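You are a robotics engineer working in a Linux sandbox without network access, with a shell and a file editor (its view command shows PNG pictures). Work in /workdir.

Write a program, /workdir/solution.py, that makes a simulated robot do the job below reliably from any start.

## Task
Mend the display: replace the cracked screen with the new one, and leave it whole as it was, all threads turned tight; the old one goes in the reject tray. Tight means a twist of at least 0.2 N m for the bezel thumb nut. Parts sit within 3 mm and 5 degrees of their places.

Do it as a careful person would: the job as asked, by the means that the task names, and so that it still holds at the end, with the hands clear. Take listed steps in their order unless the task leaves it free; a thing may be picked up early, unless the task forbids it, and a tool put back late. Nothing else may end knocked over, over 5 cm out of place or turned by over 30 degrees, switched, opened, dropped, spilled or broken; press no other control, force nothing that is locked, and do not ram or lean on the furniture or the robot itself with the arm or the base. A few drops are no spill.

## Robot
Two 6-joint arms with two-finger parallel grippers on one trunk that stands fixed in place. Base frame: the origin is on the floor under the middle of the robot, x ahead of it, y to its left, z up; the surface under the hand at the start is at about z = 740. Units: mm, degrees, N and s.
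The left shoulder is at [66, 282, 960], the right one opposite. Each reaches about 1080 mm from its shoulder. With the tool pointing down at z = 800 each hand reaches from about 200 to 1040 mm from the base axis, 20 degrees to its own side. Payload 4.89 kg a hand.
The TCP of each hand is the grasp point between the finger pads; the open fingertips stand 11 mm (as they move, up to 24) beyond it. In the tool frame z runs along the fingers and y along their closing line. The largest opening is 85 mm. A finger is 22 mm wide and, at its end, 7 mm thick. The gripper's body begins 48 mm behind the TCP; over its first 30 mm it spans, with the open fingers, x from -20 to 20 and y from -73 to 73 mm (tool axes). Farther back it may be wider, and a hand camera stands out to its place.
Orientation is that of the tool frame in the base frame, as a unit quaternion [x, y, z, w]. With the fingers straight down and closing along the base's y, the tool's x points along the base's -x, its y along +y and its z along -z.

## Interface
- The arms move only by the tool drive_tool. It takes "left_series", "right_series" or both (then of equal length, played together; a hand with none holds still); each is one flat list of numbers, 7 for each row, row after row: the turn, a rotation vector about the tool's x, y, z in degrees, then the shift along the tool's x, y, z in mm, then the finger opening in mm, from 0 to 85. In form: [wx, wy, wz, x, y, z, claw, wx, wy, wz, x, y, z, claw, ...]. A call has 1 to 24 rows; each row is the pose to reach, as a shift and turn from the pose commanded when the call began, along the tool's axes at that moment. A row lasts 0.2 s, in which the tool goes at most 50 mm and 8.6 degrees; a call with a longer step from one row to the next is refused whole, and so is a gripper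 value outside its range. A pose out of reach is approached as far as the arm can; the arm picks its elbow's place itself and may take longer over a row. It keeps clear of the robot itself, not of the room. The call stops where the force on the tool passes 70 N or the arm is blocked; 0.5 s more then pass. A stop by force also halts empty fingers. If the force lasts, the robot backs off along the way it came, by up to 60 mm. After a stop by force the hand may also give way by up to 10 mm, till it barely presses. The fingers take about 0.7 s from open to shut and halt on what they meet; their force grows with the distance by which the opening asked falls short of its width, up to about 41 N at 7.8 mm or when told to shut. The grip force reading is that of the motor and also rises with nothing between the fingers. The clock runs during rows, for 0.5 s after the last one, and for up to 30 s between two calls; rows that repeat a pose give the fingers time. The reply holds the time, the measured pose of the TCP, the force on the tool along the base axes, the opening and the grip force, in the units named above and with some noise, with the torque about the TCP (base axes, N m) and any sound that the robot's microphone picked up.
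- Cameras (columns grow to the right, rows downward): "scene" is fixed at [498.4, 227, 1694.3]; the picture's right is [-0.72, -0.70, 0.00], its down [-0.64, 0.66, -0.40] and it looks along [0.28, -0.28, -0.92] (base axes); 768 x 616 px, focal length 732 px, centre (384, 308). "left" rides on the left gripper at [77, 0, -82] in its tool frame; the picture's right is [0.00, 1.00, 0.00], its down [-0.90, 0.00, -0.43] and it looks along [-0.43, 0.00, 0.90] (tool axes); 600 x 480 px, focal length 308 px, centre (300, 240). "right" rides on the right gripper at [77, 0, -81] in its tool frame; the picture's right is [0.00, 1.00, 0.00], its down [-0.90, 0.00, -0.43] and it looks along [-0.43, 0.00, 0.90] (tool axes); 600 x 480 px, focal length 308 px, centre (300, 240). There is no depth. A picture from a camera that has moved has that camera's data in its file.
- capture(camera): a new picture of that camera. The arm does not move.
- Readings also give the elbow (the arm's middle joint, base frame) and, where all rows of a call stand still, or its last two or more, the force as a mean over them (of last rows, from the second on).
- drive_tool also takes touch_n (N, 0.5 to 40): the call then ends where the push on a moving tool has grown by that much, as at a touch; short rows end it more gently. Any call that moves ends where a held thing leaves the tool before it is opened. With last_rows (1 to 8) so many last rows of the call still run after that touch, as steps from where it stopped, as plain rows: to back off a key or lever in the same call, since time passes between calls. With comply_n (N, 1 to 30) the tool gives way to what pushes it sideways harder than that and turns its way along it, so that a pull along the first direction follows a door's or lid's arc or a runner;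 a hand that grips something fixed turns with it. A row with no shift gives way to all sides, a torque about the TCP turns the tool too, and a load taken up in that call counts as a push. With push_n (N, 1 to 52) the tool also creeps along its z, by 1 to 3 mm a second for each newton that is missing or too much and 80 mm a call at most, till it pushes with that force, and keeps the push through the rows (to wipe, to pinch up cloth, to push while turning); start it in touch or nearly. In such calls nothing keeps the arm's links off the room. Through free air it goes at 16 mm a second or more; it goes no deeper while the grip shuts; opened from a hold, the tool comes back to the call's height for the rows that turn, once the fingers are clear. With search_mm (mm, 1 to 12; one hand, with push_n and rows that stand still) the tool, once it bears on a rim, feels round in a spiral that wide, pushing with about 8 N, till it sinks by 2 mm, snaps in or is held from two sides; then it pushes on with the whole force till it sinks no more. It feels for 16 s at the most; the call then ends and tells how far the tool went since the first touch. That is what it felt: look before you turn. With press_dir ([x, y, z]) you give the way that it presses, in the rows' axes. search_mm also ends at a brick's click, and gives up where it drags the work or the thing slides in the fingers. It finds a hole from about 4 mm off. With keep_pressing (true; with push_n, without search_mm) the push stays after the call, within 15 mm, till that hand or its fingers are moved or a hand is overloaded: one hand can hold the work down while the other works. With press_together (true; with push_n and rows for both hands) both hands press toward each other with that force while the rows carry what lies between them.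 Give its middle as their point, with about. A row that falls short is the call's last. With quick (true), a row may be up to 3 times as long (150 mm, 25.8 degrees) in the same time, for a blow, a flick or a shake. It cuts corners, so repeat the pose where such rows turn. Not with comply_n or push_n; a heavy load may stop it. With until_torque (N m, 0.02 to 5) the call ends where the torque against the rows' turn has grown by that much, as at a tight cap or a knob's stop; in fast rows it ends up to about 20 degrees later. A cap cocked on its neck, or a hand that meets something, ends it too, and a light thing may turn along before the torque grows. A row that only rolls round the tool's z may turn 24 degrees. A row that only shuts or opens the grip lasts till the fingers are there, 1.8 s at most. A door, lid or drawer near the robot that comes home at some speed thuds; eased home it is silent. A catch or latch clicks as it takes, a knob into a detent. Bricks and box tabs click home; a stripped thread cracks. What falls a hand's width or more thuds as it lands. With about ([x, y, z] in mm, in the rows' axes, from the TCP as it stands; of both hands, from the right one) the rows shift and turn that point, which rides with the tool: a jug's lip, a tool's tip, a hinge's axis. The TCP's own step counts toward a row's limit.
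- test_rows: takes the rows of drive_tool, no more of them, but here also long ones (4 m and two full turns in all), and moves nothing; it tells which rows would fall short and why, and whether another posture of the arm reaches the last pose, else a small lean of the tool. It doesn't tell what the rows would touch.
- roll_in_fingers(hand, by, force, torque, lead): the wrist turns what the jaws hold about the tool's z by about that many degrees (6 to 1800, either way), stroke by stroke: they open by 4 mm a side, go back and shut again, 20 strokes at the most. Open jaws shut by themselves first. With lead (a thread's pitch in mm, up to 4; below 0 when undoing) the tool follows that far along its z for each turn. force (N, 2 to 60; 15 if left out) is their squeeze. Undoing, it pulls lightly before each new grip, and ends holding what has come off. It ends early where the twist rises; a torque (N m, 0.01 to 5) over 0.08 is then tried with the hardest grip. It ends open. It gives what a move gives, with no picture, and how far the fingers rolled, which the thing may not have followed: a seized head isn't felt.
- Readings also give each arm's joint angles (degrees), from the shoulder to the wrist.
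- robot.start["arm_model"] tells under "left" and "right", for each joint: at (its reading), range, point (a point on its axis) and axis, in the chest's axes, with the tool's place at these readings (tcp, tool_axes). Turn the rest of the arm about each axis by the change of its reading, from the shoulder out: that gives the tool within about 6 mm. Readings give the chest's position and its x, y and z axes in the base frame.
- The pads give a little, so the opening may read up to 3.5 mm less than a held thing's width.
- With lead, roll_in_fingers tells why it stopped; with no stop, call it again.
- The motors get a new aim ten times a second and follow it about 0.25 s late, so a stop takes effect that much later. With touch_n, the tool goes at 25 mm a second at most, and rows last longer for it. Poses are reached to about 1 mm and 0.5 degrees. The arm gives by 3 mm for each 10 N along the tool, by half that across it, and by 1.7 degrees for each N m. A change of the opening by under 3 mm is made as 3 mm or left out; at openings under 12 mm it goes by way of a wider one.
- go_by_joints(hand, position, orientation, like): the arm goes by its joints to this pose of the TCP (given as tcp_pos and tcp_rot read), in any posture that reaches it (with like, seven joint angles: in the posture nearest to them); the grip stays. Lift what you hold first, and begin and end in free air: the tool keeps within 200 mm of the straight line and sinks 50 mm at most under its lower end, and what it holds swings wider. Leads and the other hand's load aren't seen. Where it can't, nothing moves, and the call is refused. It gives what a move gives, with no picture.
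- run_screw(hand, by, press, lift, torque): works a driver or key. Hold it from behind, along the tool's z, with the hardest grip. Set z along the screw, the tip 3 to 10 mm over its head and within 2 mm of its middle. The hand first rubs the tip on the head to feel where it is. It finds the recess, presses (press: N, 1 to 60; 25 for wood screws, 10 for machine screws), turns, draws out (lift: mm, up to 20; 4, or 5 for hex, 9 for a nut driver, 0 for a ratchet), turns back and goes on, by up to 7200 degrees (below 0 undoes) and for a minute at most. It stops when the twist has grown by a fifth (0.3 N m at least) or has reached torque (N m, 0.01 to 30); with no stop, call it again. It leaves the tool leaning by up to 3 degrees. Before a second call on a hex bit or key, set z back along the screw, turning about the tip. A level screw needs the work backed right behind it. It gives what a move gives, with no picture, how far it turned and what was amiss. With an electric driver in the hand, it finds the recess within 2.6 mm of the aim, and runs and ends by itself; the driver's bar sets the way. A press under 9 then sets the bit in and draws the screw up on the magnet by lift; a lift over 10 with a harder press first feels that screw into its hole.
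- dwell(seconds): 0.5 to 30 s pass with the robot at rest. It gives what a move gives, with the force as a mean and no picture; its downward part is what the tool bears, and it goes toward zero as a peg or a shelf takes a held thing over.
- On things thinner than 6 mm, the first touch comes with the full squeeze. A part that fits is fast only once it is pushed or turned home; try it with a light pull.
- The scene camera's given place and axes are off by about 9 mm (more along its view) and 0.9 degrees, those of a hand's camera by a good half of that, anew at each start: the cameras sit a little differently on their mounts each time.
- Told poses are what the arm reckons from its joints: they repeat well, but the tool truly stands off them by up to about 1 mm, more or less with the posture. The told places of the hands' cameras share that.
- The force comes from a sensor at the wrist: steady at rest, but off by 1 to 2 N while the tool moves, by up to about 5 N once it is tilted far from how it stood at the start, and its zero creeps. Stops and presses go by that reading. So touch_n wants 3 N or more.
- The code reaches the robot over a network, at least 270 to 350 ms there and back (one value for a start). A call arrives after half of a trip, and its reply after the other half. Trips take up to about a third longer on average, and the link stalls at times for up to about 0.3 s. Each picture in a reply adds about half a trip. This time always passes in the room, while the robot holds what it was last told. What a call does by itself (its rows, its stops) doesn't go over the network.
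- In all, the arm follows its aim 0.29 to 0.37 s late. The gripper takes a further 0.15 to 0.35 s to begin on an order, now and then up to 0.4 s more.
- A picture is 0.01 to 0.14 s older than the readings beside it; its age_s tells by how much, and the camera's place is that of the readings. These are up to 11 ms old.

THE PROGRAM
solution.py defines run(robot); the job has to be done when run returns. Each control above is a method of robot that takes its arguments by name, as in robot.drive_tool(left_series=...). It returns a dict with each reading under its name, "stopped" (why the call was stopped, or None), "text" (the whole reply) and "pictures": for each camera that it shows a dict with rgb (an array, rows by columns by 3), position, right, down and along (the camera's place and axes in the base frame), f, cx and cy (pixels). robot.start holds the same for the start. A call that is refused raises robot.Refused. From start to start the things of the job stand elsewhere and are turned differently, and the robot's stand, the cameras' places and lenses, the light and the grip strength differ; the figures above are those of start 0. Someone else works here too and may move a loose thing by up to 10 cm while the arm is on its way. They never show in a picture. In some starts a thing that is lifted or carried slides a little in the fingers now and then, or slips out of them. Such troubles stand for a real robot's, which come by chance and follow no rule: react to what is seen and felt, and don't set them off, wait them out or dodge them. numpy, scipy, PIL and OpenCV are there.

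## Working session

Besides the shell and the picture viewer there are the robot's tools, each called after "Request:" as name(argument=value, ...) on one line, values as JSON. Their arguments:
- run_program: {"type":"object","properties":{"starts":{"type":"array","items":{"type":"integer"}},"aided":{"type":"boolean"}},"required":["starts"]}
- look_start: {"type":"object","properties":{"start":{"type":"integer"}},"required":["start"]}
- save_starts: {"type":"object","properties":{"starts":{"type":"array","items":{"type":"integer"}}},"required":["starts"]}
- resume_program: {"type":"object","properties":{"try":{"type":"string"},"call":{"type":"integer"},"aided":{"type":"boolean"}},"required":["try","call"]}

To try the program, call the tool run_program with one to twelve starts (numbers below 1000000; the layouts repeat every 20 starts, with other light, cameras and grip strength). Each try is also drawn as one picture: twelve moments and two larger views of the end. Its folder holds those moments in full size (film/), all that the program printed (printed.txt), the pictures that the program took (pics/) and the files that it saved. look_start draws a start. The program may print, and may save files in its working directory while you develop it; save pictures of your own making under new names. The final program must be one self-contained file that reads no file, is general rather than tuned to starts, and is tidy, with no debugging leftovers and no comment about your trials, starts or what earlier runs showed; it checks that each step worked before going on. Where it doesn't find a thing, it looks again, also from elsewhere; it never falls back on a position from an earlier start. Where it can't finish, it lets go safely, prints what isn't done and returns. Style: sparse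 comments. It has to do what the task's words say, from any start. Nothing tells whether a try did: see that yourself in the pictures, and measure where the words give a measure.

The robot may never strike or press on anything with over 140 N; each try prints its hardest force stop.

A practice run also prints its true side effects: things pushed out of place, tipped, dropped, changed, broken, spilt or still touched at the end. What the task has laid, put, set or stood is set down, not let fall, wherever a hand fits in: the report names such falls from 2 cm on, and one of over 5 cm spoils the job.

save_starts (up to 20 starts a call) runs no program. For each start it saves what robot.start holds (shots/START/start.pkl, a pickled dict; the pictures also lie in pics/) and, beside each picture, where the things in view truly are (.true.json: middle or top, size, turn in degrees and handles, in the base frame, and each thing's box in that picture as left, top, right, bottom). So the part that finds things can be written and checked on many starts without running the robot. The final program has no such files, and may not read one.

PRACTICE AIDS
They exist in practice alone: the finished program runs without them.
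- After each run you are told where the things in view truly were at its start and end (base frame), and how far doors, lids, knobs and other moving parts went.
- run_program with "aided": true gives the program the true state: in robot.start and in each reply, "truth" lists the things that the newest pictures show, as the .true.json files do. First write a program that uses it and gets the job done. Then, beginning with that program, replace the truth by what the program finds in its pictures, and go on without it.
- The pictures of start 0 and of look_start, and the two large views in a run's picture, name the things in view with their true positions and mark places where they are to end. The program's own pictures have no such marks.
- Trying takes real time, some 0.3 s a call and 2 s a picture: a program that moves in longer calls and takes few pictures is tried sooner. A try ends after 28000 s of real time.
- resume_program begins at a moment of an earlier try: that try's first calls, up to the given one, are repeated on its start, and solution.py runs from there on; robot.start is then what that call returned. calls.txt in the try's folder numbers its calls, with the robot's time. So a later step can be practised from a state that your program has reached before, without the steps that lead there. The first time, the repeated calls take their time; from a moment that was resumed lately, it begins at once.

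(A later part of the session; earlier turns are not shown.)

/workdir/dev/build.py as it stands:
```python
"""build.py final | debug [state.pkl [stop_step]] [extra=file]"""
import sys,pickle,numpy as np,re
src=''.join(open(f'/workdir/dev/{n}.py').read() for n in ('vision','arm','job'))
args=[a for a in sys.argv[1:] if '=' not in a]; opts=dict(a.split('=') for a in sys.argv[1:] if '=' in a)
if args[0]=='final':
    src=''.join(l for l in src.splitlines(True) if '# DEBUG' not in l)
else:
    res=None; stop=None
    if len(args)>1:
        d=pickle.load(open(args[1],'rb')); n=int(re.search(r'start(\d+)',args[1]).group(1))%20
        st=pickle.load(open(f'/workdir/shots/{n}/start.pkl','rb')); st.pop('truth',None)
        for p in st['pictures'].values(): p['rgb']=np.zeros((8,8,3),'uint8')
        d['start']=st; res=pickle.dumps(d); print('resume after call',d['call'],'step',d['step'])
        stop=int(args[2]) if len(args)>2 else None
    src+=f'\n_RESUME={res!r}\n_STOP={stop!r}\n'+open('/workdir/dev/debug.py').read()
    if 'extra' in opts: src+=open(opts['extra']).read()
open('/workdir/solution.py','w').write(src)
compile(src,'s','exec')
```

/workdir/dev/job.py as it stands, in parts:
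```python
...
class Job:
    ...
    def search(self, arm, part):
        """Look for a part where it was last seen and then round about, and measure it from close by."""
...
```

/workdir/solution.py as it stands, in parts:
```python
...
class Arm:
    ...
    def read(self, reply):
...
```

```bash
cd /workdir; cp dev/job.py dev/job_v7d.py; python dev/build.py final; awk 'length>120' solution.py | wc -l; python -m pyflakes solution.py 2>&1 | head; python - <<'E'
import ast,re
src=open('solution.py').read()
t=ast.parse(src)
names=set()
for n in ast.walk(t):
    if isinstance(n,(ast.FunctionDef,ast.ClassDef)): names.add(n.name)
    if isinstance(n,ast.Name) and isinstance(n.ctx,ast.Store): names.add(n.id)
    if isinstance(n,ast.Attribute) and isinstance(n.ctx,ast.Store): names.add(n.attr)
    if isinstance(n,ast.arg): names.add(n.arg)
    if isinstance(n,ast.alias): names.add(n.asname or n.name)
for k in sorted(names):
    if len(re.findall(r'\b'+re.escape(k)+r'\b',src))<2: print('unused',k)
print([l for l in src.splitlines() if re.search(r'open\(|truth|DEBUG|pickle|imwrite|start \d|trial',l)])
E
cat dev/vision.py
```

```text
0
python3.13: No module named pyflakes
unused __mul__
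[]
"""Replace the cracked screen of the shelf display. Units: mm, degrees, N."""
from contextlib import suppress
from itertools import product

import cv2
import numpy as np
from scipy.optimize import least_squares
from scipy.spatial.transform import Rotation as Rot

# Heights above the work board.
PCB_TOP, SCREEN_TOP, WINDOW_TOP, BEZEL_TOP, STUD_TOP, NUT_TOP = 18, 27, 32, 36, 48, 56
CRADLE_TOP, RAIL_TOP, TRAY_FLOOR, TRAY_RIM = 32, 9, 4, 26
TABLE, CLEAR = -10, NUT_TOP + 30
BOARD_Z = 750.0
STUD, HEAD, BOSS = 84.0, 12.0, 7.0
PITCH, THREAD, PILOT = 1.0, 6.4, 5.7
SNUG, ENOUGH, TIGHT = 0.11, 0.26, 0.33
STROKE, NUT_GAP, FINGER = 330.0, 38.0, 7.0
DRAG, TRIES = 28.0, 14

UP = np.array([0.0, 0.0, 1.0])
FREE = (6, 6, 6, 3, 3, 4)
LEVEL = (6, 6, 0.001, 0.001, 0.001, 4)
HELD = (6, 6, 6, 0.001, 4, 4)
SLID = (0.001, 0.5, 4, 0.001, 0.001, 0.001)
UPRIGHT = (6, 6, 6, 0.001, 0.001, 0.001)
FLIP = Rot.from_euler("x", 180, degrees=True)


class Failed(Exception):
    """The job cannot go on."""


class Retry(Exception):
    """The step has to begin again by looking for its part."""


# ---------------------------------------------------------------- geometry

class Pose:
    def __init__(self, p, R):
        self.p, self.R = np.array(p, float), R

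    def __mul__(self, other):
        return Pose(self.at(other.p), self.R * other.R)

    def inv(self):
        return Pose(-self.R.inv().apply(self.p), self.R.inv())

    def at(self, points):
        return np.asarray(points, float) @ self.R.as_matrix().T + self.p

    def nudged(self, step):
        return self * Pose(step[:3], Rot.from_rotvec(step[3:], degrees=True))

    def shifted(self, x=0.0, y=0.0, z=0.0):
        return Pose(self.at([x, y, z]), self.R)

    def raised(self, height):
        return Pose(self.p + UP * height, self.R)

    def at_height(self, z):
        return self.raised(z - self.p[2])

    def facing(self, heading):
        """The same pose of a symmetric part, its x axis nearest to the heading."""
        return self if abs(wrap(self.yaw - heading)) <= 90 else self.nudged([0, 0, 0, 0, 0, 180])

    @property
    def yaw(self):
        x = self.R.apply([1, 0, 0])
        return np.degrees(np.arctan2(x[1], x[0])) % 360

    @property
    def slopes(self):
        """How steeply the x and the y axis rise."""
        return np.degrees(np.arcsin(self.R.as_matrix()[2, :2]))

    @property
    def tilt(self):
        return np.degrees(np.arccos(np.clip(self.R.apply(UP)[2], -1, 1)))


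def wrap(angle):
    return (angle + 180) % 360 - 180


def unit(v):
    return v / (np.linalg.norm(v, axis=-1, keepdims=True) + 1e-9)


def flat(p, yaw):
    return Pose(p, Rot.from_euler("z", yaw, degrees=True))


def hanging(p, heading):
    """A tool pose with the fingers down and the camera toward the heading."""
    return Pose(p, flat(p, heading).R * FLIP)


def apart(a, b):
    return np.linalg.norm((a.p - b.p)[:2])


def box(xs, ys, zs):
    return np.array([(x, y, z) for x in xs for y in ys for z in zs], float)


def spiral(span, step):
    """The points of a square grid, from its middle outward."""
    steps = np.arange(-span, span + step / 2, step)
    return sorted(((x, y) for x in steps for y in steps), key=np.linalg.norm)


def tip(opening):
    """How far the fingertips stand beyond the TCP."""
    return np.sqrt(57.15 ** 2 - (opening / 2 - 5.7) ** 2) - 33.15


# ---------------------------------------------------------------- part models

BOARD_RGB = np.array([62.0, 95.0, 72.0])
LIGHT = np.array([1.0, 1.0, 1.0]) / 3
GREEN = np.array([-0.5, 1.0, -0.5])
BLUE = np.array([-0.5, -0.5, 1.0])
RED = np.array([1.0, 0.0, 0.0])
BLACK = -GREEN - [0.0, 0.5, 0.0]
ANY = np.zeros(3)


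def line(a, b, out, tint, drop=0.0, step=2.5):
    """Edge points: place, outward normal, the colour that falls off outward, depth of the side face, direction."""
    way = np.subtract(b, a)
    n = max(2, int(np.linalg.norm(way) / step) + 1)
    return np.column_stack([np.linspace(a, b, n), np.tile([*out, *tint, drop, *unit(way)], (n, 1))])


def frame(length, width, z, tint, drop=0.0, hole=False, corner=2.5, at=(0, 0)):
    l, w, s = length / 2, width / 2, -1 if hole else 1
    sides = [line((corner - l, k * w, z), (l - corner, k * w, z), (0, k * s, 0), tint, drop) for k in (-1, 1)]
    ends = [line((k * l, corner - w, z), (k * l, w - corner, z), (k * s, 0, 0), tint, drop, 1.2) for k in (-1, 1)]
    return np.vstack(sides + ends) + np.r_[at, np.zeros(11)]


def circle(x, z, radius, tint, n=40):
    a = np.arange(n) * 2 * np.pi / n
    out = np.column_stack([np.cos(a), np.sin(a), np.zeros(n)])
    return np.column_stack([out * radius + [x, 0, z], out, np.tile([*tint, 0.0], (n, 1)), np.cross(UP, out)])


class Kind:
    """A part, with its origin in the middle of its top face and x along its length.

    zones are bands (from, to, feature, weight) round its outline, for the coarse search at the given levels;
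    rests are the heights of what it may lie flat on; bias makes up for the camera's slanted view of it in the hand.
    """

    def __init__(self, name, size, edges=(), zones=(), bite=0.0, least=0.6, slack=FREE, round_=False, pair=0.0,
                 levels=(0,), rests=(0,), bias=0.0, margin=0.15):
        self.name, self.zones, self.round, self.pair = name, zones, round_, pair
        self.edges = np.vstack(edges) if edges else None
        self.length, self.width, self.height, self.bias = *size, bias
        self.bite, self.slack, self.levels, self.rests = bite, slack, levels, rests
        self.least, self.sure = least, least + margin

    def outline(self, eye):
        return self.edges

    def distance(self, u, v):
        if self.round:
            return np.hypot(u, v) - self.width / 2
        return np.maximum(np.abs(u) - self.length / 2, np.abs(np.abs(v) - self.pair) - self.width / 2)

    def corners(self, margin=0.0):
        l, w = self.length / 2 + margin, self.width / 2 + margin
        return box((-l, l), (-w, w), (0, -self.height))

    def face(self):
        return box(np.linspace(-0.5, 0.5, 17) * self.length, np.linspace(-0.5, 0.5, 5) * self.width, [0])


class Tumbled(Kind):
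    """A nut that may lie any way up: the rims and flanks of its head and boss, as far as the eye sees them."""

    def outline(self, eye):
        side = np.cross(UP, unit(eye * [1, 1, 0]))
        flanks = [line(k * r * side - top * UP, k * r * side - foot * UP, k * side, ANY, step=1.2)
                  for r, top, foot in ((12.5, 1, HEAD - 1), (BOSS, HEAD + 1, 19)) for k in (-1, 1)]
        edges = np.vstack([self.edges, *flanks]) if abs(unit(eye)[2]) < 0.95 else self.edges
        points = edges[:, None, :3]
        rays = points + unit(eye - points) * np.arange(2, 28, 1.5)[:, None]
        radius, depth = np.hypot(rays[..., 0], rays[..., 1]), -rays[..., 2]
        return edges[~((depth > 0.3) & (depth < 19.7) & (radius < np.where(depth < HEAD - 0.3, 12, BOSS - 0.4))).any(1)]


def nut_edges(x, z):
    return [circle(x, z + 0.6, 12.1, ANY), circle(x, z + 0.6, 3.85, -LIGHT, 20)]


BEZEL_EDGES = [frame(204.3, 55.3, 0, ANY, 15.3), frame(117, 34, 0, ANY, hole=True),
               circle(STUD, 0, 4.0, ANY, 32), circle(-STUD, 0, 4.0, ANY, 32)]
DISPLAY_EDGES = [frame(204.6, 55.6, 0, BLACK, 15.3), frame(117, 34, 0, -LIGHT, 3, hole=True),
                 *nut_edges(STUD, 20), *nut_edges(-STUD, 20)]
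BEZEL_ZONES = [(-9, -1, "green", -0.4), (-9, -1, "light", -0.2), (4, 14, "green", 0.4)]
SCREEN_EDGES = [frame(119.7, 36.2, 0.3, LIGHT, hole=True)] + [
    line((-60, k * 21, 0), (60, k * 21, 0), (0, k, 0), ANY) for k in (-1, 1)]
RIM_EDGES = [frame(197.9, 49, 1.5, -RED, corner=4)] + [
    line((k * 66, -20, 14.3), (k * 66, 20, 14.3), (k, 0, 0), BLACK, 12.8, 1.2) for k in (-1, 1)]
PAD_EDGES = [frame(18.2, 2.2, 1.5, RED, corner=0.8, at=(x, y)) for x in (-21, 21) for y in (-8, -2, 2, 8)]
WALL_EDGES = [line((k * 63.15, -18, 14.3), (k * 63.15, 18, 14.3), (-k, 0, 0), BLACK, 12.8, 1.2) for k in (-1, 1)]

LYING = {"levels": (0, 12, 25, 38), "rests": (0, TABLE, TRAY_FLOOR, RAIL_TOP)}

DISPLAY = Kind("display", (204, 55, 17), DISPLAY_EDGES, BEZEL_ZONES, least=0.45)
BEZEL = Kind("bezel", (204, 55, 17), BEZEL_EDGES, BEZEL_ZONES, bite=12.5, least=0.68, bias=-0.2, **LYING)
HOUSING = Kind("housing", (204, 55, 18), RIM_EDGES, slack=LEVEL)
EMPTY_HOUSING = Kind("empty housing", (204, 55, 18), RIM_EDGES + PAD_EDGES + WALL_EDGES, slack=LEVEL)
WINDOW = Kind("window", (125, 42, 5),
              [frame(125, 42.2, 1.3, BLUE, 3.3), frame(119, 35.9, 1.3, BLUE, 0.6, hole=True)],
              [(-4, 1, "blue", 0.6), (-16, -7, "blue", -0.2), (5, 12, "blue", -0.2)], bite=3.7, least=0.75, **LYING)
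SCREEN = Kind("screen", (125, 42, 9), SCREEN_EDGES,
              [(-3, 0, "dark", -0.4), (-7, -3.5, "dark", 0.4), (-21, -3, "green", -0.3)], bite=6.0,
              least=0.75, bias=-0.6, **LYING)
NUT = Kind("nut", (26, 26, 20), nut_edges(0, 0),
           [(-8, -1, "green", -0.4), (3, 9, "green", 0.4), (-8, -2, "light", 0.2), (-13, -10, "light", -0.2),
            (-13, 1, "busy", 1.0), (7, 15, "busy", -1.0)],
           bite=14.0, least=0.55, slack=UPRIGHT, round_=True,
           levels=(0, TABLE, BEZEL_TOP), rests=(0, TABLE, WINDOW_TOP, BEZEL_TOP))
NUT_RIMS = [circle(0, z, r, ANY, int(r * 4)) for z, r in ((0, 12.3), (-HEAD, 12.2), (-20, BOSS), (0, 3.8), (-20, 2.7))]
TUMBLED_NUT = Tumbled("tumbled nut", (26, 26, 20), NUT_RIMS, slack=(6, 6, 6, 10, 10, 0.001), round_=True)
STUD_END = Kind("stud", (6, 6, 30), [circle(0, 0, 2.1, LIGHT, 24)], least=0.7, slack=LEVEL, round_=True)
TRAY = Kind("tray", (180, 95, 26), [frame(180, 95, 0, -BLUE, TRAY_RIM, corner=12)],
            [(-14, -2, "yellow", 0.5), (-48, -14, "yellow", 0.2), (5, 16, "yellow", -0.3)],
            least=0.4, margin=0.45, slack=LEVEL)
RAILS = Kind("rails", (200, 8, 9), [frame(200, 8, 0, BLACK, 9, corner=1, at=(0, y)) for y in (-38.5, 38.5)],
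             [(-4, 0, "green", -0.5), (7, 16, "green", 0.5)], least=0.3, slack=LEVEL, pair=38.5)
STAND = Kind("new screen's stand", (70, 8, 9), pair=38.5)
FIXTURE = Kind("housing with its corner blocks", (222, 70, 18))


# ---------------------------------------------------------------- vision

def camera_pose(picture):
    axes = np.column_stack([picture[k] for k in ("right", "down", "along")])
    return Pose(picture["position"], Rot.from_matrix(axes))


class View:
    """A picture, white-balanced on the green board, with its camera's corrected pose."""

    def __init__(self, picture, told=None, fix=np.zeros(6)):
        self.told = told or camera_pose(picture)
        self.camera = self.told.nudged(fix)
        self.f = picture["f"]
        self.centre = np.array([picture["cx"], picture["cy"]]) - 0.5
        rgb = np.asarray(picture["rgb"], np.float32)
        r, g, b = cv2.blur(rgb, (5, 5)).transpose(2, 0, 1)
        board = (g > 1.18 * r) & (g > 1.06 * b) & (g > 35)
        if board.mean() > 0.01:
            rgb = rgb * (BOARD_RGB / np.median(rgb[board], axis=0)).astype(np.float32)
        self.rgb = rgb
        self.clear = np.ones(rgb.shape[:2], np.float32)

    def project(self, points, camera=None):
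        camera = camera or self.camera
        q = (points - camera.p) @ camera.R.as_matrix()
        return q[..., :2] / np.maximum(q[..., 2:], 1.0) * self.f + self.centre

    def hide(self, corners):
        hull = cv2.convexHull(self.project(corners).clip(-3000, 3000).round().astype(np.int32))
        cv2.fillConvexPoly(self.clear, hull, 0.0)

    def hide_gripper(self, tool, opening):
        w, t = opening / 2, tip(opening)
        for k in (-1, 1):
            finger = np.vstack([box((-12, 12), (k * w, k * (w + 9)), (t + 1, t - 40)),
                                box((-14, 14), (k * w, k * (w + 22)), (t - 30, t - 60))])
            links = np.vstack([box((-20, 20), (k * (w + 2), k * (w + 30)), (t - 42, t - 60)),
                               box((-20, 20), (k * 20, k * 76), (-55,))])
            self.hide(tool.at(finger))
            self.hide(tool.at(links))
        self.hide(tool.at(box((-20, 20), (-45, 45), (-55, -62))))

    def sees(self, pixels):
        return sample(self.clear, pixels[None])[0] > 0.99

    def from_above(self, pose, half, step):
        """Colour features on a grid in the pose's plane, zero where it is not seen."""
        u, v = (np.arange(-(h // step), h // step + 1) * step for h in half)
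        pixels = self.project(pose.at(np.stack(np.meshgrid(u, v, [0.0], indexing="ij"), -1)[:, :, 0]))
        rgb = sample(cv2.GaussianBlur(self.rgb, (0, 0), 0.7), pixels)
        seen = sample(self.clear, pixels) > 0.99
        light = rgb.mean(2) + 10
        green, blue = rgb @ GREEN / light, rgb @ BLUE / light
        contrast = cv2.morphologyEx(np.log(light + 10), cv2.MORPH_GRADIENT, np.ones((2, 2)))
        features = {"light": np.clip(np.log(light / 86) / 0.5, -1, 1),
                    "dark": np.tanh((64 - light) / 14),
                    "green": np.tanh((green - 0.18) / 0.06) * (blue > -0.5) - (blue <= -0.5),
                    "blue": np.tanh((blue - 0.3) / 0.12),
                    "yellow": np.tanh((-blue - 0.5) / 0.15),
                    "busy": np.tanh(contrast / 0.3), "grey": light, "seen": 1.0}
        return {name: (image * seen).astype(np.float32) for name, image in features.items()}


def sample(image, pixels):
    return cv2.remap(image, pixels.astype(np.float32), None, cv2.INTER_LINEAR)


def candidates(views, kind, near, radius, turn, count=3):
    """The best coarse matches (score, pose) in the plane of a pose, within a radius and a turn of it."""
    step = 2.0
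    size = int((np.hypot(kind.length, kind.width + 2 * kind.pair) / 2 + 16) / step)
    span = int(radius / step)
    half = (span + size + 0.5) * step
    features = [view.from_above(near, (half, half), step) for view in views]
    features = {name: np.mean([each[name] for each in features], 0) for name in features[0]}
    x, y = np.mgrid[-size:size + 1, -size:size + 1] * step
    yaws = np.zeros(1) if kind.round else np.arange(-(turn // 3), turn // 3 + 1) * 3
    scores = []
    for yaw in np.radians(yaws):
        d = kind.distance(x * np.cos(yaw) + y * np.sin(yaw), y * np.cos(yaw) - x * np.sin(yaw))
        kernels = {}
        for low, high, feature, weight in kind.zones:
            zone = (d >= low) & (d <= high)
            kernels[feature] = kernels.get(feature, 0) + zone * weight / zone.sum()
        scores.append(sum(cv2.matchTemplate(features[f], k.astype(np.float32), cv2.TM_CCORR)
                          for f, k in kernels.items()))
    best, which = np.max(scores, 0), np.argmax(scores, 0)
    found = []
    for _ in range(count):
        i, j = np.unravel_index(best.argmax(), best.shape)
        found.append((best[i, j], near.nudged([(i - span) * step, (j - span) * step, 0, 0, 0, yaws[which[i, j]]])))
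        cv2.circle(best, (int(j), int(i)), int(12 / step), -9.0, -1)
    return found


def find_edges(view, pose, edges, reach):
    """For each model point, the best matching edge within reach pixels across it."""
    points, out, tint = edges[:, :3].copy(), edges[:, 3:6], edges[:, 6:9]
    points[:, 2] -= edges[:, 9] * (((pose.inv().at(view.camera.p) - points) * out).sum(1) > 0)
    pixels = view.project(pose.at(points))
    along = unit(view.project(pose.at(points + edges[:, 10:])) - pixels)
    normal = along[:, ::-1] * [1, -1]
    normal *= np.sign(((view.project(pose.at(points + out)) - pixels) * normal).sum(1))[:, None]
    s = np.arange(-reach - 1, reach + 1.01, 0.5)
    track = pixels[:, None] + s[:, None] * normal[:, None]
    colours = sum(sample(view.rgb, track + k * along[:, None]) for k in (-1.2, 0, 1.2)) / 3
    fall = colours[:, :-2] - colours[:, 2:]
    slope = np.where(tint.any(1)[:, None], (fall * tint[:, None]).sum(2), np.linalg.norm(fall, axis=2) * 0.6)
    s, inner = s[2:-2], slope[:, 1:-1]
    is_peak = (inner >= slope[:, :-2]) & (inner >= slope[:, 2:]) & (inner > 3)
    peaks = inner * is_peak * (sample(view.clear, track[:, 2:-2]) > 0.99)
    best = (np.sqrt(peaks) * (1 - 0.5 * (s / reach) ** 2)).argmax(1)
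    rows = np.arange(len(points))
    a, b, c = (slope[rows, best + k] for k in range(3))
    offset = s[best] + 0.25 * (a - c) / np.minimum(a - 2 * b + c, -1e-6)
    seen = view.sees(pixels - 2 * normal) & view.sees(pixels + 2 * normal)
    return (points, normal, pixels + offset[:, None] * normal), seen, seen & (peaks[rows, best] > 0)


class Fit(Pose):
    """A fitted pose, the edges that it rests on, their share of those in sight, and their lead over the rest."""

    def __init__(self, pose, view, edges, support, lead):
        super().__init__(pose.p, pose.R)
        self.view, self.edges, self.support, self.lead = view, edges, support, lead


def misses(view, pose, edges, camera=None):
    points, normal, pixels = edges
    return ((view.project(pose.at(points), camera) - pixels) * normal).sum(1)


def softened(r, scale):
    return np.sign(r) * np.sqrt(np.log1p((r / scale) ** 2)) * scale


def fit(view, kind, guess, slack=None, reaches=(8, 5, 3, 2), others=()):
    """Pull the part's edges onto one picture or more; slack says how far each of its six freedoms may go."""
    views, slack, step = (view, *others), np.array(slack or kind.slack, float), np.zeros(6)

    def all_misses(pose):
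        return np.concatenate([misses(v, pose, e) for v, e in zip(views, edges)])

    for reach in reaches:
        pose = guess.nudged(step)
        outlines = [kind.outline(pose.inv().at(v.camera.p)) for v in views]
        edges, seen, hit = zip(*(find_edges(v, pose, outline, reach) for v, outline in zip(views, outlines)))
        seen, hit = np.concatenate(seen), np.concatenate(hit)
        r, *moved = (all_misses(guess.nudged(step + d))[hit] for d in np.eye(7, 6, -1) * 0.01)
        slopes = (np.array(moved) - r) / 0.01
        change = np.zeros(6)
        for _ in range(25):
            weighted = slopes / (1 + ((r + change @ slopes) * 4 / reach) ** 2)
            change = -np.linalg.solve(weighted @ slopes.T + np.diag(slack ** -2), weighted @ r + step / slack ** 2)
        step = step + change
    pose = guess.nudged(step)
    good = hit & (np.abs(all_misses(pose)) < 1.2)
    ends = np.abs(np.vstack(outlines)[:, 3]) > 0.7
    support = min(good[k].sum() / max(seen[k].sum(), 0.3 * k.sum(), 1) for k in (ends, ~ends))
    result = Fit(pose, view, [e[good[:len(e)]] for e in edges[0]], support, 2 * good.sum() - seen.sum())
    result.dbg = (edges[0][0], seen, good, kind)  # DEBUG
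    return result


def best_fit(view, kind, guesses, plausible=lambda pose: True, slack=None):
    """The first sure fit from these guesses, else the best fair one, else None."""
    best = None
    for guess in guesses:
        found = fit(view, kind, guess, slack)
        for _ in range(3):
            if found.support > 0.35 and (found.R.inv() * guess.R).magnitude() > 0.02:
                guess, found = found, fit(view, kind, found, slack)
        if found.support > (best.support if best else kind.least) and plausible(found):
            best = found
        if best and best.support > kind.sure:
            break
    return best


def guesses_round(view, kind, near, radius, turn, heights):
    """Poses to start a fit from: where the part is expected, then coarse matches, level and tipped."""

    def matches(planes, radius, turn):
        found = [match for plane in planes for match in candidates([view], kind, plane, radius, turn)]
        return [pose for score, pose in sorted(found, key=lambda m: apart(m[1], near) / 1000 - m[0]) if score > 0.15]

    yield near
    level = matches([flat(near.p, near.yaw).at_height(z) for z in heights], radius, turn)
    yield from level[:8]
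    if kind.slack is FREE:
        places = [pose for i, pose in enumerate(level) if all(apart(pose, other) > 30 for other in level[:i])]
        for rolls, pitches in (((0, 22, -22), (0, 12, -12, 24, -24)), ((40, -40, 55, -55), (0,))):
            for place in places[:3]:
                yield from matches([place.at_height(z).nudged([0, 0, 0, roll, pitch, 0]) for z in heights
                                    for roll in rolls for pitch in pitches], 24, 9)[:20]


def spot(view, kind, near, radius, turn, heights=None, plausible=lambda pose: True):
    return best_fit(view, kind, guesses_round(view, kind, near, radius, turn, heights or [near.p[2]]), plausible)


def tumbled_nuts(views, near, radius, heights):
    """Fits of a nut that lies any way up near a place, the best first."""

    def best_at(p):
        guesses = [flat(p, azimuth).nudged([0, 0, 0, 0, tilt, 0]).shifted(z=HEAD / 2 + 2)
                   for tilt in (0, 51, 90, 180) for azimuth in range(0, 360, 30 if tilt % 180 else 360)]
        return max((fit(views[0], TUMBLED_NUT, guess, others=views[1:]) for guess in guesses), key=lambda f: f.lead)

    planes = [flat(near.p, 0).at_height(z) for z in heights]
    fits = [best_at(place.p) for plane in planes for _, place in candidates(views, NUT, plane, radius, 0, 4)]
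    fits += [best_at(found.at([0, 0, -HEAD / 2])) for found in fits if found.support > 0.5]
    return sorted(fits, key=lambda found: -found.lead)


def levelled(found, kind, heights, rise=2.2, tilt=1.8):
    """The fit again with the part level, if it lies at one of these heights."""
    z = min(heights, key=lambda z: abs(z - found.p[2]))
    doubt = max(found.tilt / tilt, abs(z - found.p[2]) / rise / (1 + kind.round))
    if kind.slack is LEVEL or doubt > 3.5:
        return found
    camera = found.view.camera.p
    p = camera + (found.p - camera) * (z - camera[2]) / (found.p[2] - camera[2])
    level = fit(found.view, kind, flat(p, found.yaw), LEVEL, (5, 3, 2))
    return level if level.support > found.support - (0.2 if doubt < 1 else 0.02) else found


def held_pose(view, kind, expected):
    """Where a part lies in the fingers. It is taken to have turned only if no slide along them explains the picture."""
    slid = [fit(view, kind, expected.shifted(z=z), SLID if kind.round else HELD, (3, 2, 2)) for z in range(-6, 7, 2)]
    found = max(slid, key=lambda pose: pose.support - 0.03 * np.linalg.norm(pose.p - expected.p))
    if kind.round:
        return found if found.support > 0.55 and np.linalg.norm(found.p - expected.p) > 2 else expected
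    if found.support < 0.45:
        found = best_fit(view, kind, (expected.nudged([x, 0, 0, 0, turn, 0]) for x, turn in spiral(16, 4)), slack=HELD)
    if found and expected.tilt < 1:
        return levelled(found, kind, [expected.p[2]], 1.5, 0.8)
    return found or expected


def lies_at(view, kind, target):
    """Whether the part shows level at the target, or no pose near it explains the picture much better."""
    level = fit(view, kind, target, LEVEL, (5, 3, 2))
    free = max((fit(view, kind, target.nudged([0, 0, abs(turn), 0, turn, 0])) for turn in (0, 3, -3)),
               key=lambda pose: pose.support)
    if free.support > kind.least and free.tilt < 1 and abs(free.p[2] - target.p[2]) < 1.4:
        level = free
    return apart(level, target) < 2.5 and level.support > max(0.5, free.support - 0.12)


def calibrate(fits, guess):
    """The camera correction with which all fits of one part agree, and the part's pose."""
    slack = np.array([20, 20, 0.01, 0.1, 0.1, 5, 8, 8, 8, 1.5, 1.5, 1.5])

    def cost(x):
        r = [misses(f.view, guess.nudged(x[:6]), f.edges, f.view.told.nudged(x[6:])) for f in fits]
        return np.r_[softened(np.concatenate(r), scale), x / slack]

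    x = np.zeros(12)
    for scale in (20, 0.6):
        x = least_squares(cost, x, x_scale=np.minimum(slack, 1)).x
    return x[6:], guess.nudged(x[:6]), np.median(np.abs(cost(x)))


def crack_share(view, screen):
    """The share of a screen's face that thin bright lines cover."""
    face = view.from_above(screen, (52, 14), 0.5)
    seen = cv2.erode(face["seen"], np.ones((9, 9))) > 0
    ridges = cv2.morphologyEx(face["grey"], cv2.MORPH_TOPHAT, np.ones((7, 7)))
    return ((ridges > 25) & seen).sum() / max(seen.sum(), 1)
```

```bash
cd /workdir; python dev/build.py final; grep -c "dbg\|DEBUG" solution.py; cp solution.py dev/final_v7.py; md5sum solution.py
```

```text
0
f3fed6482ba8017d1cf919969a6877d3  solution.py
```

Request:
run_program(starts=[32,33,34,35,36,37,38,39,40,41,42,43], aided=false)

```text
start 32: the program ran to its end; ended at 1102 s after 505 calls; force stops 0; side effects: none; picture: runs/031_start32/film.png
truly, at the start (base frame, mm): new screen middle [603.0, -185.0, 763.0], turned -90.0 degrees; display window middle [663.0, 75.0, 779.0], turned -90.0 degrees; display bezel middle [663.0, 75.0, 777.0], turned -90.0 degrees; bezel thumb nut middle [663.0, 159.0, 796.0], turned -90.0 degrees; bezel thumb nut middle [663.0, -9.0, 796.0], turned -90.0 degrees; cracked screen middle [663.0, 75.0, 772.0], turned -90.0 degrees; reject tray top [743.0, -185.0, 754.0], turned -90.0 degrees; display housing middle [663.0, 75.0, 774.0], turned -90.0 degrees; reject tray middle [743.0, -185.0, 763.0], turned -90.0 degrees; display work board middle [703.0, 75.0, 766.0], turned -90.0 degrees
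truly, at the end (base frame, mm): new screen middle [662.0, 76.0, 772.0], turned -90.0 degrees; display window middle [662.0, 76.0, 779.0], turned -91.0 degrees; display bezel middle [662.0, 76.0, 777.0], turned -90.0 degrees; bezel thumb nut middle [663.0, 160.0, 795.0], turned 95.0 degrees; bezel thumb nut middle [662.0, -8.0, 796.0], turned 45.0 degrees; cracked screen middle [742.0, -185.0, 758.0], turned -90.0 degrees; reject tray top [743.0, -185.0, 754.0], turned -90.0 degrees; reject tray middle [743.0, -185.0, 763.0], turned -90.0 degrees; display housing middle [663.0, 76.0, 774.0], turned -90.0 degrees; display work board middle [703.0, 75.0, 766.0], turned -90.0 degrees
The display is mended.

start 33: the program ran to its end; ended at 1032 s after 488 calls; force stops 0; side effects: none; picture: runs/031_start33/film.png
truly, at the start (base frame, mm): new screen middle [703.0, -185.0, 763.0], turned -90.0 degrees; display window middle [763.0, 75.0, 779.0], turned -90.0 degrees; display bezel middle [763.0, 75.0, 777.0], turned -90.0 degrees; bezel thumb nut middle [763.0, 159.0, 796.0], turned -90.0 degrees; bezel thumb nut middle [763.0, -9.0, 796.0], turned -90.0 degrees; cracked screen middle [763.0, 75.0, 772.0], turned -90.0 degrees; reject tray top [843.0, -185.0, 754.0], turned -90.0 degrees; display housing middle [763.0, 75.0, 774.0], turned -90.0 degrees; reject tray middle [843.0, -185.0, 763.0], turned -90.0 degrees; display work board middle [803.0, 75.0, 766.0], turned -90.0 degrees
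truly, at the end (base frame, mm): new screen middle [762.0, 74.0, 772.0], turned -90.0 degrees; display window middle [762.0, 74.0, 779.0], turned -90.0 degrees; display bezel middle [763.0, 74.0, 777.0], turned -90.0 degrees; bezel thumb nut middle [762.0, 158.0, 796.0], turned -89.0 degrees; bezel thumb nut middle [762.0, -10.0, 795.0], turned -124.0 degrees; cracked screen middle [843.0, -185.0, 758.0], turned -90.0 degrees; reject tray top [843.0, -185.0, 754.0], turned -90.0 degrees; reject tray middle [843.0, -185.0, 763.0], turned -90.0 degrees; display housing middle [762.0, 74.0, 774.0], turned -90.0 degrees; display work board middle [803.0, 75.0, 766.0], turned -90.0 degrees
The display is mended.

start 34: the program ran to its end; ended at 1162 s after 553 calls; force stops 0; side effects: none; picture: runs/031_start34/film.png
truly, at the start (base frame, mm): new screen middle [803.0, -235.0, 763.0], turned -90.0 degrees; display window middle [863.0, 25.0, 779.0], turned -90.0 degrees; display bezel middle [863.0, 25.0, 777.0], turned -90.0 degrees; bezel thumb nut middle [863.0, 109.0, 796.0], turned -90.0 degrees; bezel thumb nut middle [863.0, -59.0, 796.0], turned -90.0 degrees; cracked screen middle [863.0, 25.0, 772.0], turned -90.0 degrees; reject tray top [943.0, -235.0, 754.0], turned -90.0 degrees
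truly, at the end (base frame, mm): new screen middle [863.0, 25.0, 772.0], turned -90.0 degrees; display window middle [863.0, 24.0, 779.0], turned -91.0 degrees; display bezel middle [864.0, 25.0, 777.0], turned -91.0 degrees; bezel thumb nut middle [864.0, 109.0, 796.0], turned -114.0 degrees; bezel thumb nut middle [862.0, -59.0, 795.0], turned -116.0 degrees; cracked screen middle [943.0, -235.0, 758.0], turned -90.0 degrees; reject tray top [943.0, -235.0, 754.0], turned -90.0 degrees; reject tray middle [943.0, -235.0, 763.0], turned -90.0 degrees; display housing middle [863.0, 25.0, 774.0], turned -91.0 degrees; display work board middle [903.0, 25.0, 766.0], turned -90.0 degrees
Setback: the window slipped out of the fingers.
The display is mended.

start 35: the program ran to its end; ended at 1229 s after 574 calls; force stops 0; side effects: none; picture: runs/031_start35/film.png
truly, at the start (base frame, mm): new screen middle [653.0, -185.0, 763.0], turned -90.0 degrees; display window middle [713.0, 75.0, 779.0], turned -90.0 degrees; display bezel middle [713.0, 75.0, 777.0], turned -90.0 degrees; bezel thumb nut middle [713.0, 159.0, 796.0], turned -90.0 degrees; bezel thumb nut middle [713.0, -9.0, 796.0], turned -90.0 degrees; cracked screen middle [713.0, 75.0, 772.0], turned -90.0 degrees; reject tray top [793.0, -185.0, 754.0], turned -90.0 degrees; reject tray middle [793.0, -185.0, 763.0], turned -90.0 degrees; display housing middle [713.0, 75.0, 774.0], turned -90.0 degrees; display work board middle [753.0, 75.0, 766.0], turned -90.0 degrees
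truly, at the end (base frame, mm): new screen middle [713.0, 74.0, 772.0], turned -90.0 degrees; display window middle [713.0, 74.0, 779.0], turned -90.0 degrees; display bezel middle [713.0, 74.0, 777.0], turned -91.0 degrees; bezel thumb nut middle [714.0, 159.0, 796.0], turned -98.0 degrees; bezel thumb nut middle [712.0, -9.0, 796.0], turned 44.0 degrees; cracked screen middle [793.0, -186.0, 758.0], turned -90.0 degrees; reject tray top [793.0, -185.0, 754.0], turned -90.0 degrees; reject tray middle [793.0, -185.0, 763.0], turned -90.0 degrees; display housing middle [713.0, 75.0, 774.0], turned -91.0 degrees; display work board middle [753.0, 75.0, 766.0], turned -90.0 degrees
Setback: the bezel slipped out of the fingers.
Setback: the bezel slipped out of the fingers.
Setback: the new screen slipped out of the fingers.
Setback: the new screen slipped out of the fingers.
The display is mended.

start 36: the program ran to its end; ended at 1162 s after 533 calls; force stops 0; side effects: none; picture: runs/031_start36/film.png
truly, at the start (base frame, mm): new screen middle [703.0, -235.0, 763.0], turned -90.0 degrees; display window middle [763.0, 25.0, 779.0], turned -90.0 degrees; display bezel middle [763.0, 25.0, 777.0], turned -90.0 degrees; bezel thumb nut middle [763.0, 109.0, 796.0], turned -90.0 degrees; bezel thumb nut middle [763.0, -59.0, 796.0], turned -90.0 degrees; cracked screen middle [763.0, 25.0, 772.0], turned -90.0 degrees; reject tray top [843.0, -235.0, 754.0], turned -90.0 degrees; reject tray middle [843.0, -235.0, 763.0], turned -90.0 degrees; display housing middle [763.0, 25.0, 774.0], turned -90.0 degrees; display work board middle [803.0, 25.0, 766.0], turned -90.0 degrees
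truly, at the end (base frame, mm): new screen middle [762.0, 24.0, 772.0], turned -90.0 degrees; display window middle [762.0, 24.0, 779.0], turned -90.0 degrees; display bezel middle [762.0, 24.0, 777.0], turned -90.0 degrees; bezel thumb nut middle [763.0, 108.0, 795.0], turned 102.0 degrees; bezel thumb nut middle [762.0, -60.0, 796.0], turned 41.0 degrees; cracked screen middle [843.0, -235.0, 758.0], turned -90.0 degrees; reject tray top [843.0, -235.0, 754.0], turned -90.0 degrees; reject tray middle [843.0, -235.0, 763.0], turned -90.0 degrees; display housing middle [762.0, 24.0, 774.0], turned -90.0 degrees; display work board middle [803.0, 25.0, 766.0], turned -90.0 degrees
The display is mended.

start 37: the program ran to its end; ended at 1139 s after 532 calls; force stops 0; side effects: none; picture: runs/031_start37/film.png
truly, at the start (base frame, mm): new screen middle [603.0, -185.0, 763.0], turned -90.0 degrees; display window middle [663.0, 75.0, 779.0], turned -90.0 degrees; display bezel middle [663.0, 75.0, 777.0], turned -90.0 degrees; bezel thumb nut middle [663.0, 159.0, 796.0], turned -90.0 degrees; bezel thumb nut middle [663.0, -9.0, 796.0], turned -90.0 degrees; cracked screen middle [663.0, 75.0, 772.0], turned -90.0 degrees; reject tray top [743.0, -185.0, 754.0], turned -90.0 degrees; reject tray middle [743.0, -185.0, 763.0], turned -90.0 degrees; display housing middle [663.0, 75.0, 774.0], turned -90.0 degrees; display work board middle [703.0, 75.0, 766.0], turned -90.0 degrees
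truly, at the end (base frame, mm): new screen middle [663.0, 74.0, 772.0], turned -91.0 degrees; display window middle [662.0, 74.0, 779.0], turned -90.0 degrees; display bezel middle [662.0, 74.0, 777.0], turned -90.0 degrees; bezel thumb nut middle [663.0, 158.0, 795.0], turned 95.0 degrees; bezel thumb nut middle [662.0, -10.0, 796.0], turned 41.0 degrees; cracked screen middle [743.0, -186.0, 758.0], turned -90.0 degrees; reject tray top [743.0, -185.0, 754.0], turned -90.0 degrees; reject tray middle [743.0, -185.0, 763.0], turned -90.0 degrees; display housing middle [663.0, 74.0, 774.0], turned -90.0 degrees; display work board middle [703.0, 75.0, 766.0], turned -90.0 degrees
Setback: the window slipped out of the fingers.
The display is mended.

start 38: the program ran to its end; ended at 1098 s after 524 calls; force stops 0; side effects: none; picture: runs/031_start38/film.png
truly, at the start (base frame, mm): new screen middle [703.0, -185.0, 763.0], turned -90.0 degrees; display window middle [763.0, 75.0, 779.0], turned -90.0 degrees; display bezel middle [763.0, 75.0, 777.0], turned -90.0 degrees; bezel thumb nut middle [763.0, 159.0, 796.0], turned -90.0 degrees; bezel thumb nut middle [763.0, -9.0, 796.0], turned -90.0 degrees; cracked screen middle [763.0, 75.0, 772.0], turned -90.0 degrees; reject tray top [843.0, -185.0, 754.0], turned -90.0 degrees; display housing middle [763.0, 75.0, 774.0], turned -90.0 degrees; display work board middle [803.0, 75.0, 766.0], turned -90.0 degrees; reject tray middle [843.0, -185.0, 763.0], turned -90.0 degrees
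truly, at the end (base frame, mm): new screen middle [763.0, 75.0, 772.0], turned -90.0 degrees; display window middle [763.0, 75.0, 779.0], turned -90.0 degrees; display bezel middle [764.0, 75.0, 777.0], turned -91.0 degrees; bezel thumb nut middle [764.0, 159.0, 796.0], turned -98.0 degrees; bezel thumb nut middle [762.0, -9.0, 795.0], turned -127.0 degrees; cracked screen middle [843.0, -186.0, 758.0], turned -90.0 degrees; reject tray top [843.0, -185.0, 754.0], turned -90.0 degrees; reject tray middle [843.0, -185.0, 763.0], turned -90.0 degrees; display housing middle [763.0, 75.0, 774.0], turned -91.0 degrees; display work board middle [803.0, 75.0, 766.0], turned -90.0 degrees
The display is mended.

start 39: the program ran to its end; ended at 1160 s after 553 calls; force stops 0; side effects: none; picture: runs/031_start39/film.png
truly, at the start (base frame, mm): new screen middle [653.0, -185.0, 763.0], turned -90.0 degrees; display window middle [713.0, 75.0, 779.0], turned -90.0 degrees; display bezel middle [713.0, 75.0, 777.0], turned -90.0 degrees; bezel thumb nut middle [713.0, 159.0, 796.0], turned -90.0 degrees; bezel thumb nut middle [713.0, -9.0, 796.0], turned -90.0 degrees; cracked screen middle [713.0, 75.0, 772.0], turned -90.0 degrees; reject tray top [793.0, -185.0, 754.0], turned -90.0 degrees; reject tray middle [793.0, -185.0, 763.0], turned -90.0 degrees; display housing middle [713.0, 75.0, 774.0], turned -90.0 degrees; display work board middle [753.0, 75.0, 766.0], turned -90.0 degrees
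truly, at the end (base frame, mm): new screen middle [713.0, 75.0, 772.0], turned -91.0 degrees; display window middle [713.0, 75.0, 779.0], turned -90.0 degrees; display bezel middle [712.0, 75.0, 777.0], turned -91.0 degrees; bezel thumb nut middle [714.0, 159.0, 795.0], turned 82.0 degrees; bezel thumb nut middle [712.0, -9.0, 796.0], turned 44.0 degrees; cracked screen middle [793.0, -186.0, 758.0], turned -90.0 degrees; reject tray top [793.0, -185.0, 754.0], turned -90.0 degrees; reject tray middle [793.0, -185.0, 763.0], turned -90.0 degrees; display housing middle [713.0, 75.0, 774.0], turned -91.0 degrees; display work board middle [753.0, 75.0, 766.0], turned -90.0 degrees
Setback: the window slipped out of the fingers.
Setback: the new screen slipped out of the fingers.
The display is mended.

start 40: the program ran to its end; ended at 1149 s after 530 calls; force stops 0; side effects: none; picture: runs/031_start40/film.png
truly, at the start (base frame, mm): new screen middle [703.0, -185.0, 763.0], turned -90.0 degrees; display window middle [763.0, 75.0, 779.0], turned -90.0 degrees; display bezel middle [763.0, 75.0, 777.0], turned -90.0 degrees; bezel thumb nut middle [763.0, 159.0, 796.0], turned -90.0 degrees; bezel thumb nut middle [763.0, -9.0, 796.0], turned -90.0 degrees; cracked screen middle [763.0, 75.0, 772.0], turned -90.0 degrees; reject tray top [843.0, -185.0, 754.0], turned -90.0 degrees; display housing middle [763.0, 75.0, 774.0], turned -90.0 degrees; display work board middle [803.0, 75.0, 766.0], turned -90.0 degrees; reject tray middle [843.0, -185.0, 763.0], turned -90.0 degrees
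truly, at the end (base frame, mm): new screen middle [763.0, 76.0, 772.0], turned -91.0 degrees; display window middle [762.0, 76.0, 779.0], turned -91.0 degrees; display bezel middle [762.0, 77.0, 777.0], turned -91.0 degrees; bezel thumb nut middle [764.0, 160.0, 795.0], turned 93.0 degrees; bezel thumb nut middle [762.0, -8.0, 796.0], turned 43.0 degrees; cracked screen middle [843.0, -185.0, 758.0], turned -90.0 degrees; reject tray top [843.0, -185.0, 754.0], turned -90.0 degrees; reject tray middle [843.0, -185.0, 763.0], turned -90.0 degrees; display housing middle [763.0, 76.0, 774.0], turned -91.0 degrees; display work board middle [803.0, 75.0, 766.0], turned -90.0 degrees
Setback: the window slipped out of the fingers.
The display is mended.

start 41: the program ran to its end; ended at 1105 s after 493 calls; force stops 0; side effects: none; picture: runs/031_start41/film.png
truly, at the start (base frame, mm): new screen middle [753.0, -285.0, 763.0], turned -90.0 degrees; display window middle [813.0, -25.0, 779.0], turned -90.0 degrees; display bezel middle [813.0, -25.0, 777.0], turned -90.0 degrees; bezel thumb nut middle [813.0, 59.0, 796.0], turned -90.0 degrees; bezel thumb nut middle [813.0, -109.0, 796.0], turned -90.0 degrees; cracked screen middle [813.0, -25.0, 772.0], turned -90.0 degrees; reject tray top [852.0, -270.0, 754.0], turned 97.0 degrees; display housing middle [813.0, -25.0, 774.0], turned -90.0 degrees; reject tray middle [852.0, -270.0, 763.0], turned 97.0 degrees; display work board middle [853.0, -25.0, 766.0], turned -90.0 degrees
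truly, at the end (base frame, mm): new screen middle [813.0, -26.0, 772.0], turned -91.0 degrees; display window middle [813.0, -26.0, 779.0], turned -91.0 degrees; display bezel middle [814.0, -26.0, 777.0], turned -91.0 degrees; bezel thumb nut middle [814.0, 59.0, 796.0], turned -90.0 degrees; bezel thumb nut middle [812.0, -109.0, 795.0], turned -114.0 degrees; cracked screen middle [852.0, -271.0, 758.0], turned -83.0 degrees; reject tray top [852.0, -270.0, 754.0], turned 97.0 degrees; reject tray middle [852.0, -270.0, 763.0], turned 97.0 degrees; display housing middle [813.0, -25.0, 774.0], turned -91.0 degrees; display work board middle [853.0, -25.0, 766.0], turned -90.0 degrees
The display is mended.

start 42: the program ran to its end; ended at 1088 s after 486 calls; force stops 0; side effects: none; picture: runs/031_start42/film.png
truly, at the start (base frame, mm): new screen middle [603.0, -185.0, 763.0], turned -90.0 degrees; display window middle [663.0, 75.0, 779.0], turned -90.0 degrees; display bezel middle [663.0, 75.0, 777.0], turned -90.0 degrees; bezel thumb nut middle [663.0, 159.0, 796.0], turned -90.0 degrees; bezel thumb nut middle [663.0, -9.0, 796.0], turned -90.0 degrees; cracked screen middle [663.0, 75.0, 772.0], turned -90.0 degrees; reject tray top [743.0, -185.0, 754.0], turned -90.0 degrees; display housing middle [663.0, 75.0, 774.0], turned -90.0 degrees; reject tray middle [743.0, -185.0, 763.0], turned -90.0 degrees; display work board middle [703.0, 75.0, 766.0], turned -90.0 degrees
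truly, at the end (base frame, mm): new screen middle [663.0, 74.0, 772.0], turned -90.0 degrees; display window middle [663.0, 75.0, 779.0], turned -90.0 degrees; display bezel middle [662.0, 75.0, 777.0], turned -90.0 degrees; bezel thumb nut middle [663.0, 158.0, 796.0], turned -93.0 degrees; bezel thumb nut middle [662.0, -10.0, 796.0], turned 41.0 degrees; cracked screen middle [742.0, -186.0, 758.0], turned -90.0 degrees; reject tray top [743.0, -185.0, 754.0], turned -90.0 degrees; reject tray middle [743.0, -185.0, 763.0], turned -90.0 degrees; display housing middle [662.0, 74.0, 774.0], turned -90.0 degrees; display work board middle [703.0, 75.0, 766.0], turned -90.0 degrees
The display is mended.

start 43: the program ran to its end; ended at 1114 s after 503 calls; force stops 0; side effects: none; picture: runs/031_start43/film.png
truly, at the start (base frame, mm): new screen middle [653.0, -185.0, 763.0], turned -90.0 degrees; display window middle [713.0, 75.0, 779.0], turned -90.0 degrees; display bezel middle [713.0, 75.0, 777.0], turned -90.0 degrees; bezel thumb nut middle [713.0, 159.0, 796.0], turned -90.0 degrees; bezel thumb nut middle [713.0, -9.0, 796.0], turned -90.0 degrees; cracked screen middle [713.0, 75.0, 772.0], turned -90.0 degrees; reject tray top [793.0, -185.0, 754.0], turned -90.0 degrees; reject tray middle [793.0, -185.0, 763.0], turned -90.0 degrees; display housing middle [713.0, 75.0, 774.0], turned -90.0 degrees; display work board middle [753.0, 75.0, 766.0], turned -90.0 degrees
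truly, at the end (base frame, mm): new screen middle [712.0, 74.0, 772.0], turned -90.0 degrees; display window middle [712.0, 74.0, 779.0], turned -91.0 degrees; display bezel middle [712.0, 75.0, 777.0], turned -90.0 degrees; bezel thumb nut middle [713.0, 158.0, 795.0], turned 85.0 degrees; bezel thumb nut middle [712.0, -10.0, 796.0], turned 46.0 degrees; cracked screen middle [793.0, -185.0, 758.0], turned -90.0 degrees; reject tray top [793.0, -185.0, 754.0], turned -90.0 degrees; reject tray middle [793.0, -185.0, 763.0], turned -90.0 degrees; display housing middle [713.0, 74.0, 774.0], turned -90.0 degrees; display work board middle [753.0, 75.0, 766.0], turned -90.0 degrees
The display is mended.
```

View /workdir/runs/031_start35/film.png

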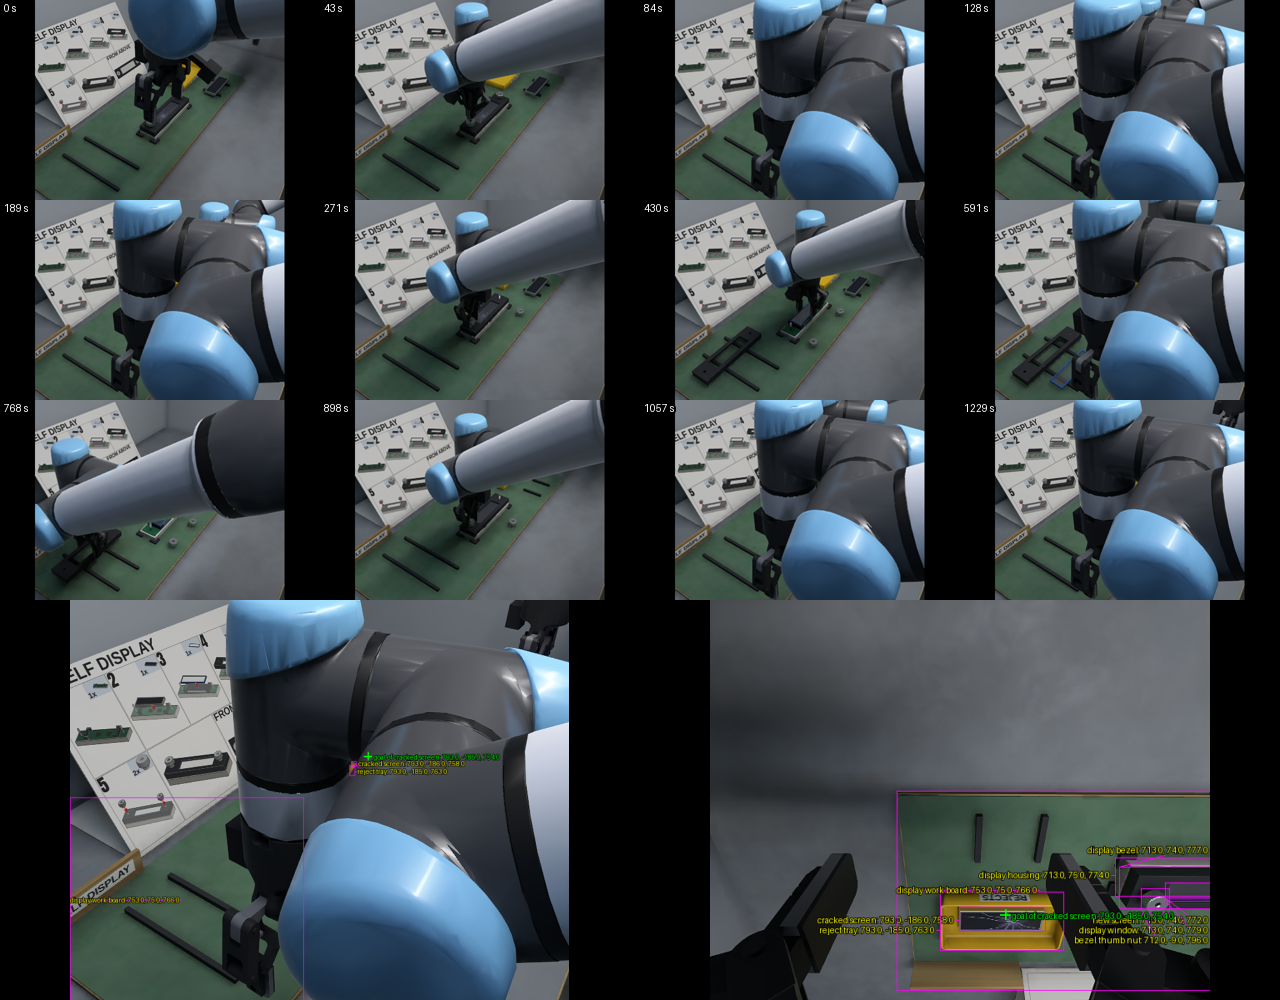

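```bash
cd /workdir; ls runs/031_start35 runs/031_start35/film; tail -25 runs/031_start35/calls.txt | cut -c1-260; cat dev/mont.py
```

```text
runs/031_start35:
calls.txt
film
film.png
pics
printed.txt
solution.py

runs/031_start35/film:
00_0s.png
01_43s.png
02_84s.png
03_128s.png
04_189s.png
05_271s.png
06_430s.png
07_591s.png
08_768s.png
09_898s.png
10_1057s.png
11_1229s.png
550 1172.9 s drive_tool
551 1174.1 s drive_tool
552 1175.2 s drive_tool
553 1176.6 s drive_tool
554 1178.2 s drive_tool
555 1181.7 s drive_tool
556 1184.3 s drive_tool
557 1185.9 s drive_tool
558 1187.4 s drive_tool
559 1191.2 s drive_tool
560 1194.9 s drive_tool
561 1197.5 s drive_tool
562 1200.7 s drive_tool
563 1202.5 s drive_tool
564 1203.6 s drive_tool
565 1205.2 s drive_tool
566 1206.9 s drive_tool
567 1211.9 s drive_tool
568 1215.2 s drive_tool
569 1217.9 s drive_tool
570 1219.5 s drive_tool
571 1221.1 s drive_tool
572 1222.7 s drive_tool
573 1224.7 s drive_tool
574 1228.5 s drive_tool
import sys
from PIL import Image
out=sys.argv[1]; cols=int(sys.argv[2]); sc=float(sys.argv[3]); fs=sys.argv[4:]
ims=[Image.open(f).convert('RGB') for f in fs]
w,h=int(max(i.width for i in ims)*sc),int(max(i.height for i in ims)*sc)
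W=Image.new('RGB',(cols*w,((len(ims)+cols-1)//cols)*h))
for k,i in enumerate(ims): W.paste(i.resize((int(i.width*sc),int(i.height*sc)),Image.LANCZOS),((k%cols)*w,(k//cols)*h))
W.save(out)
```

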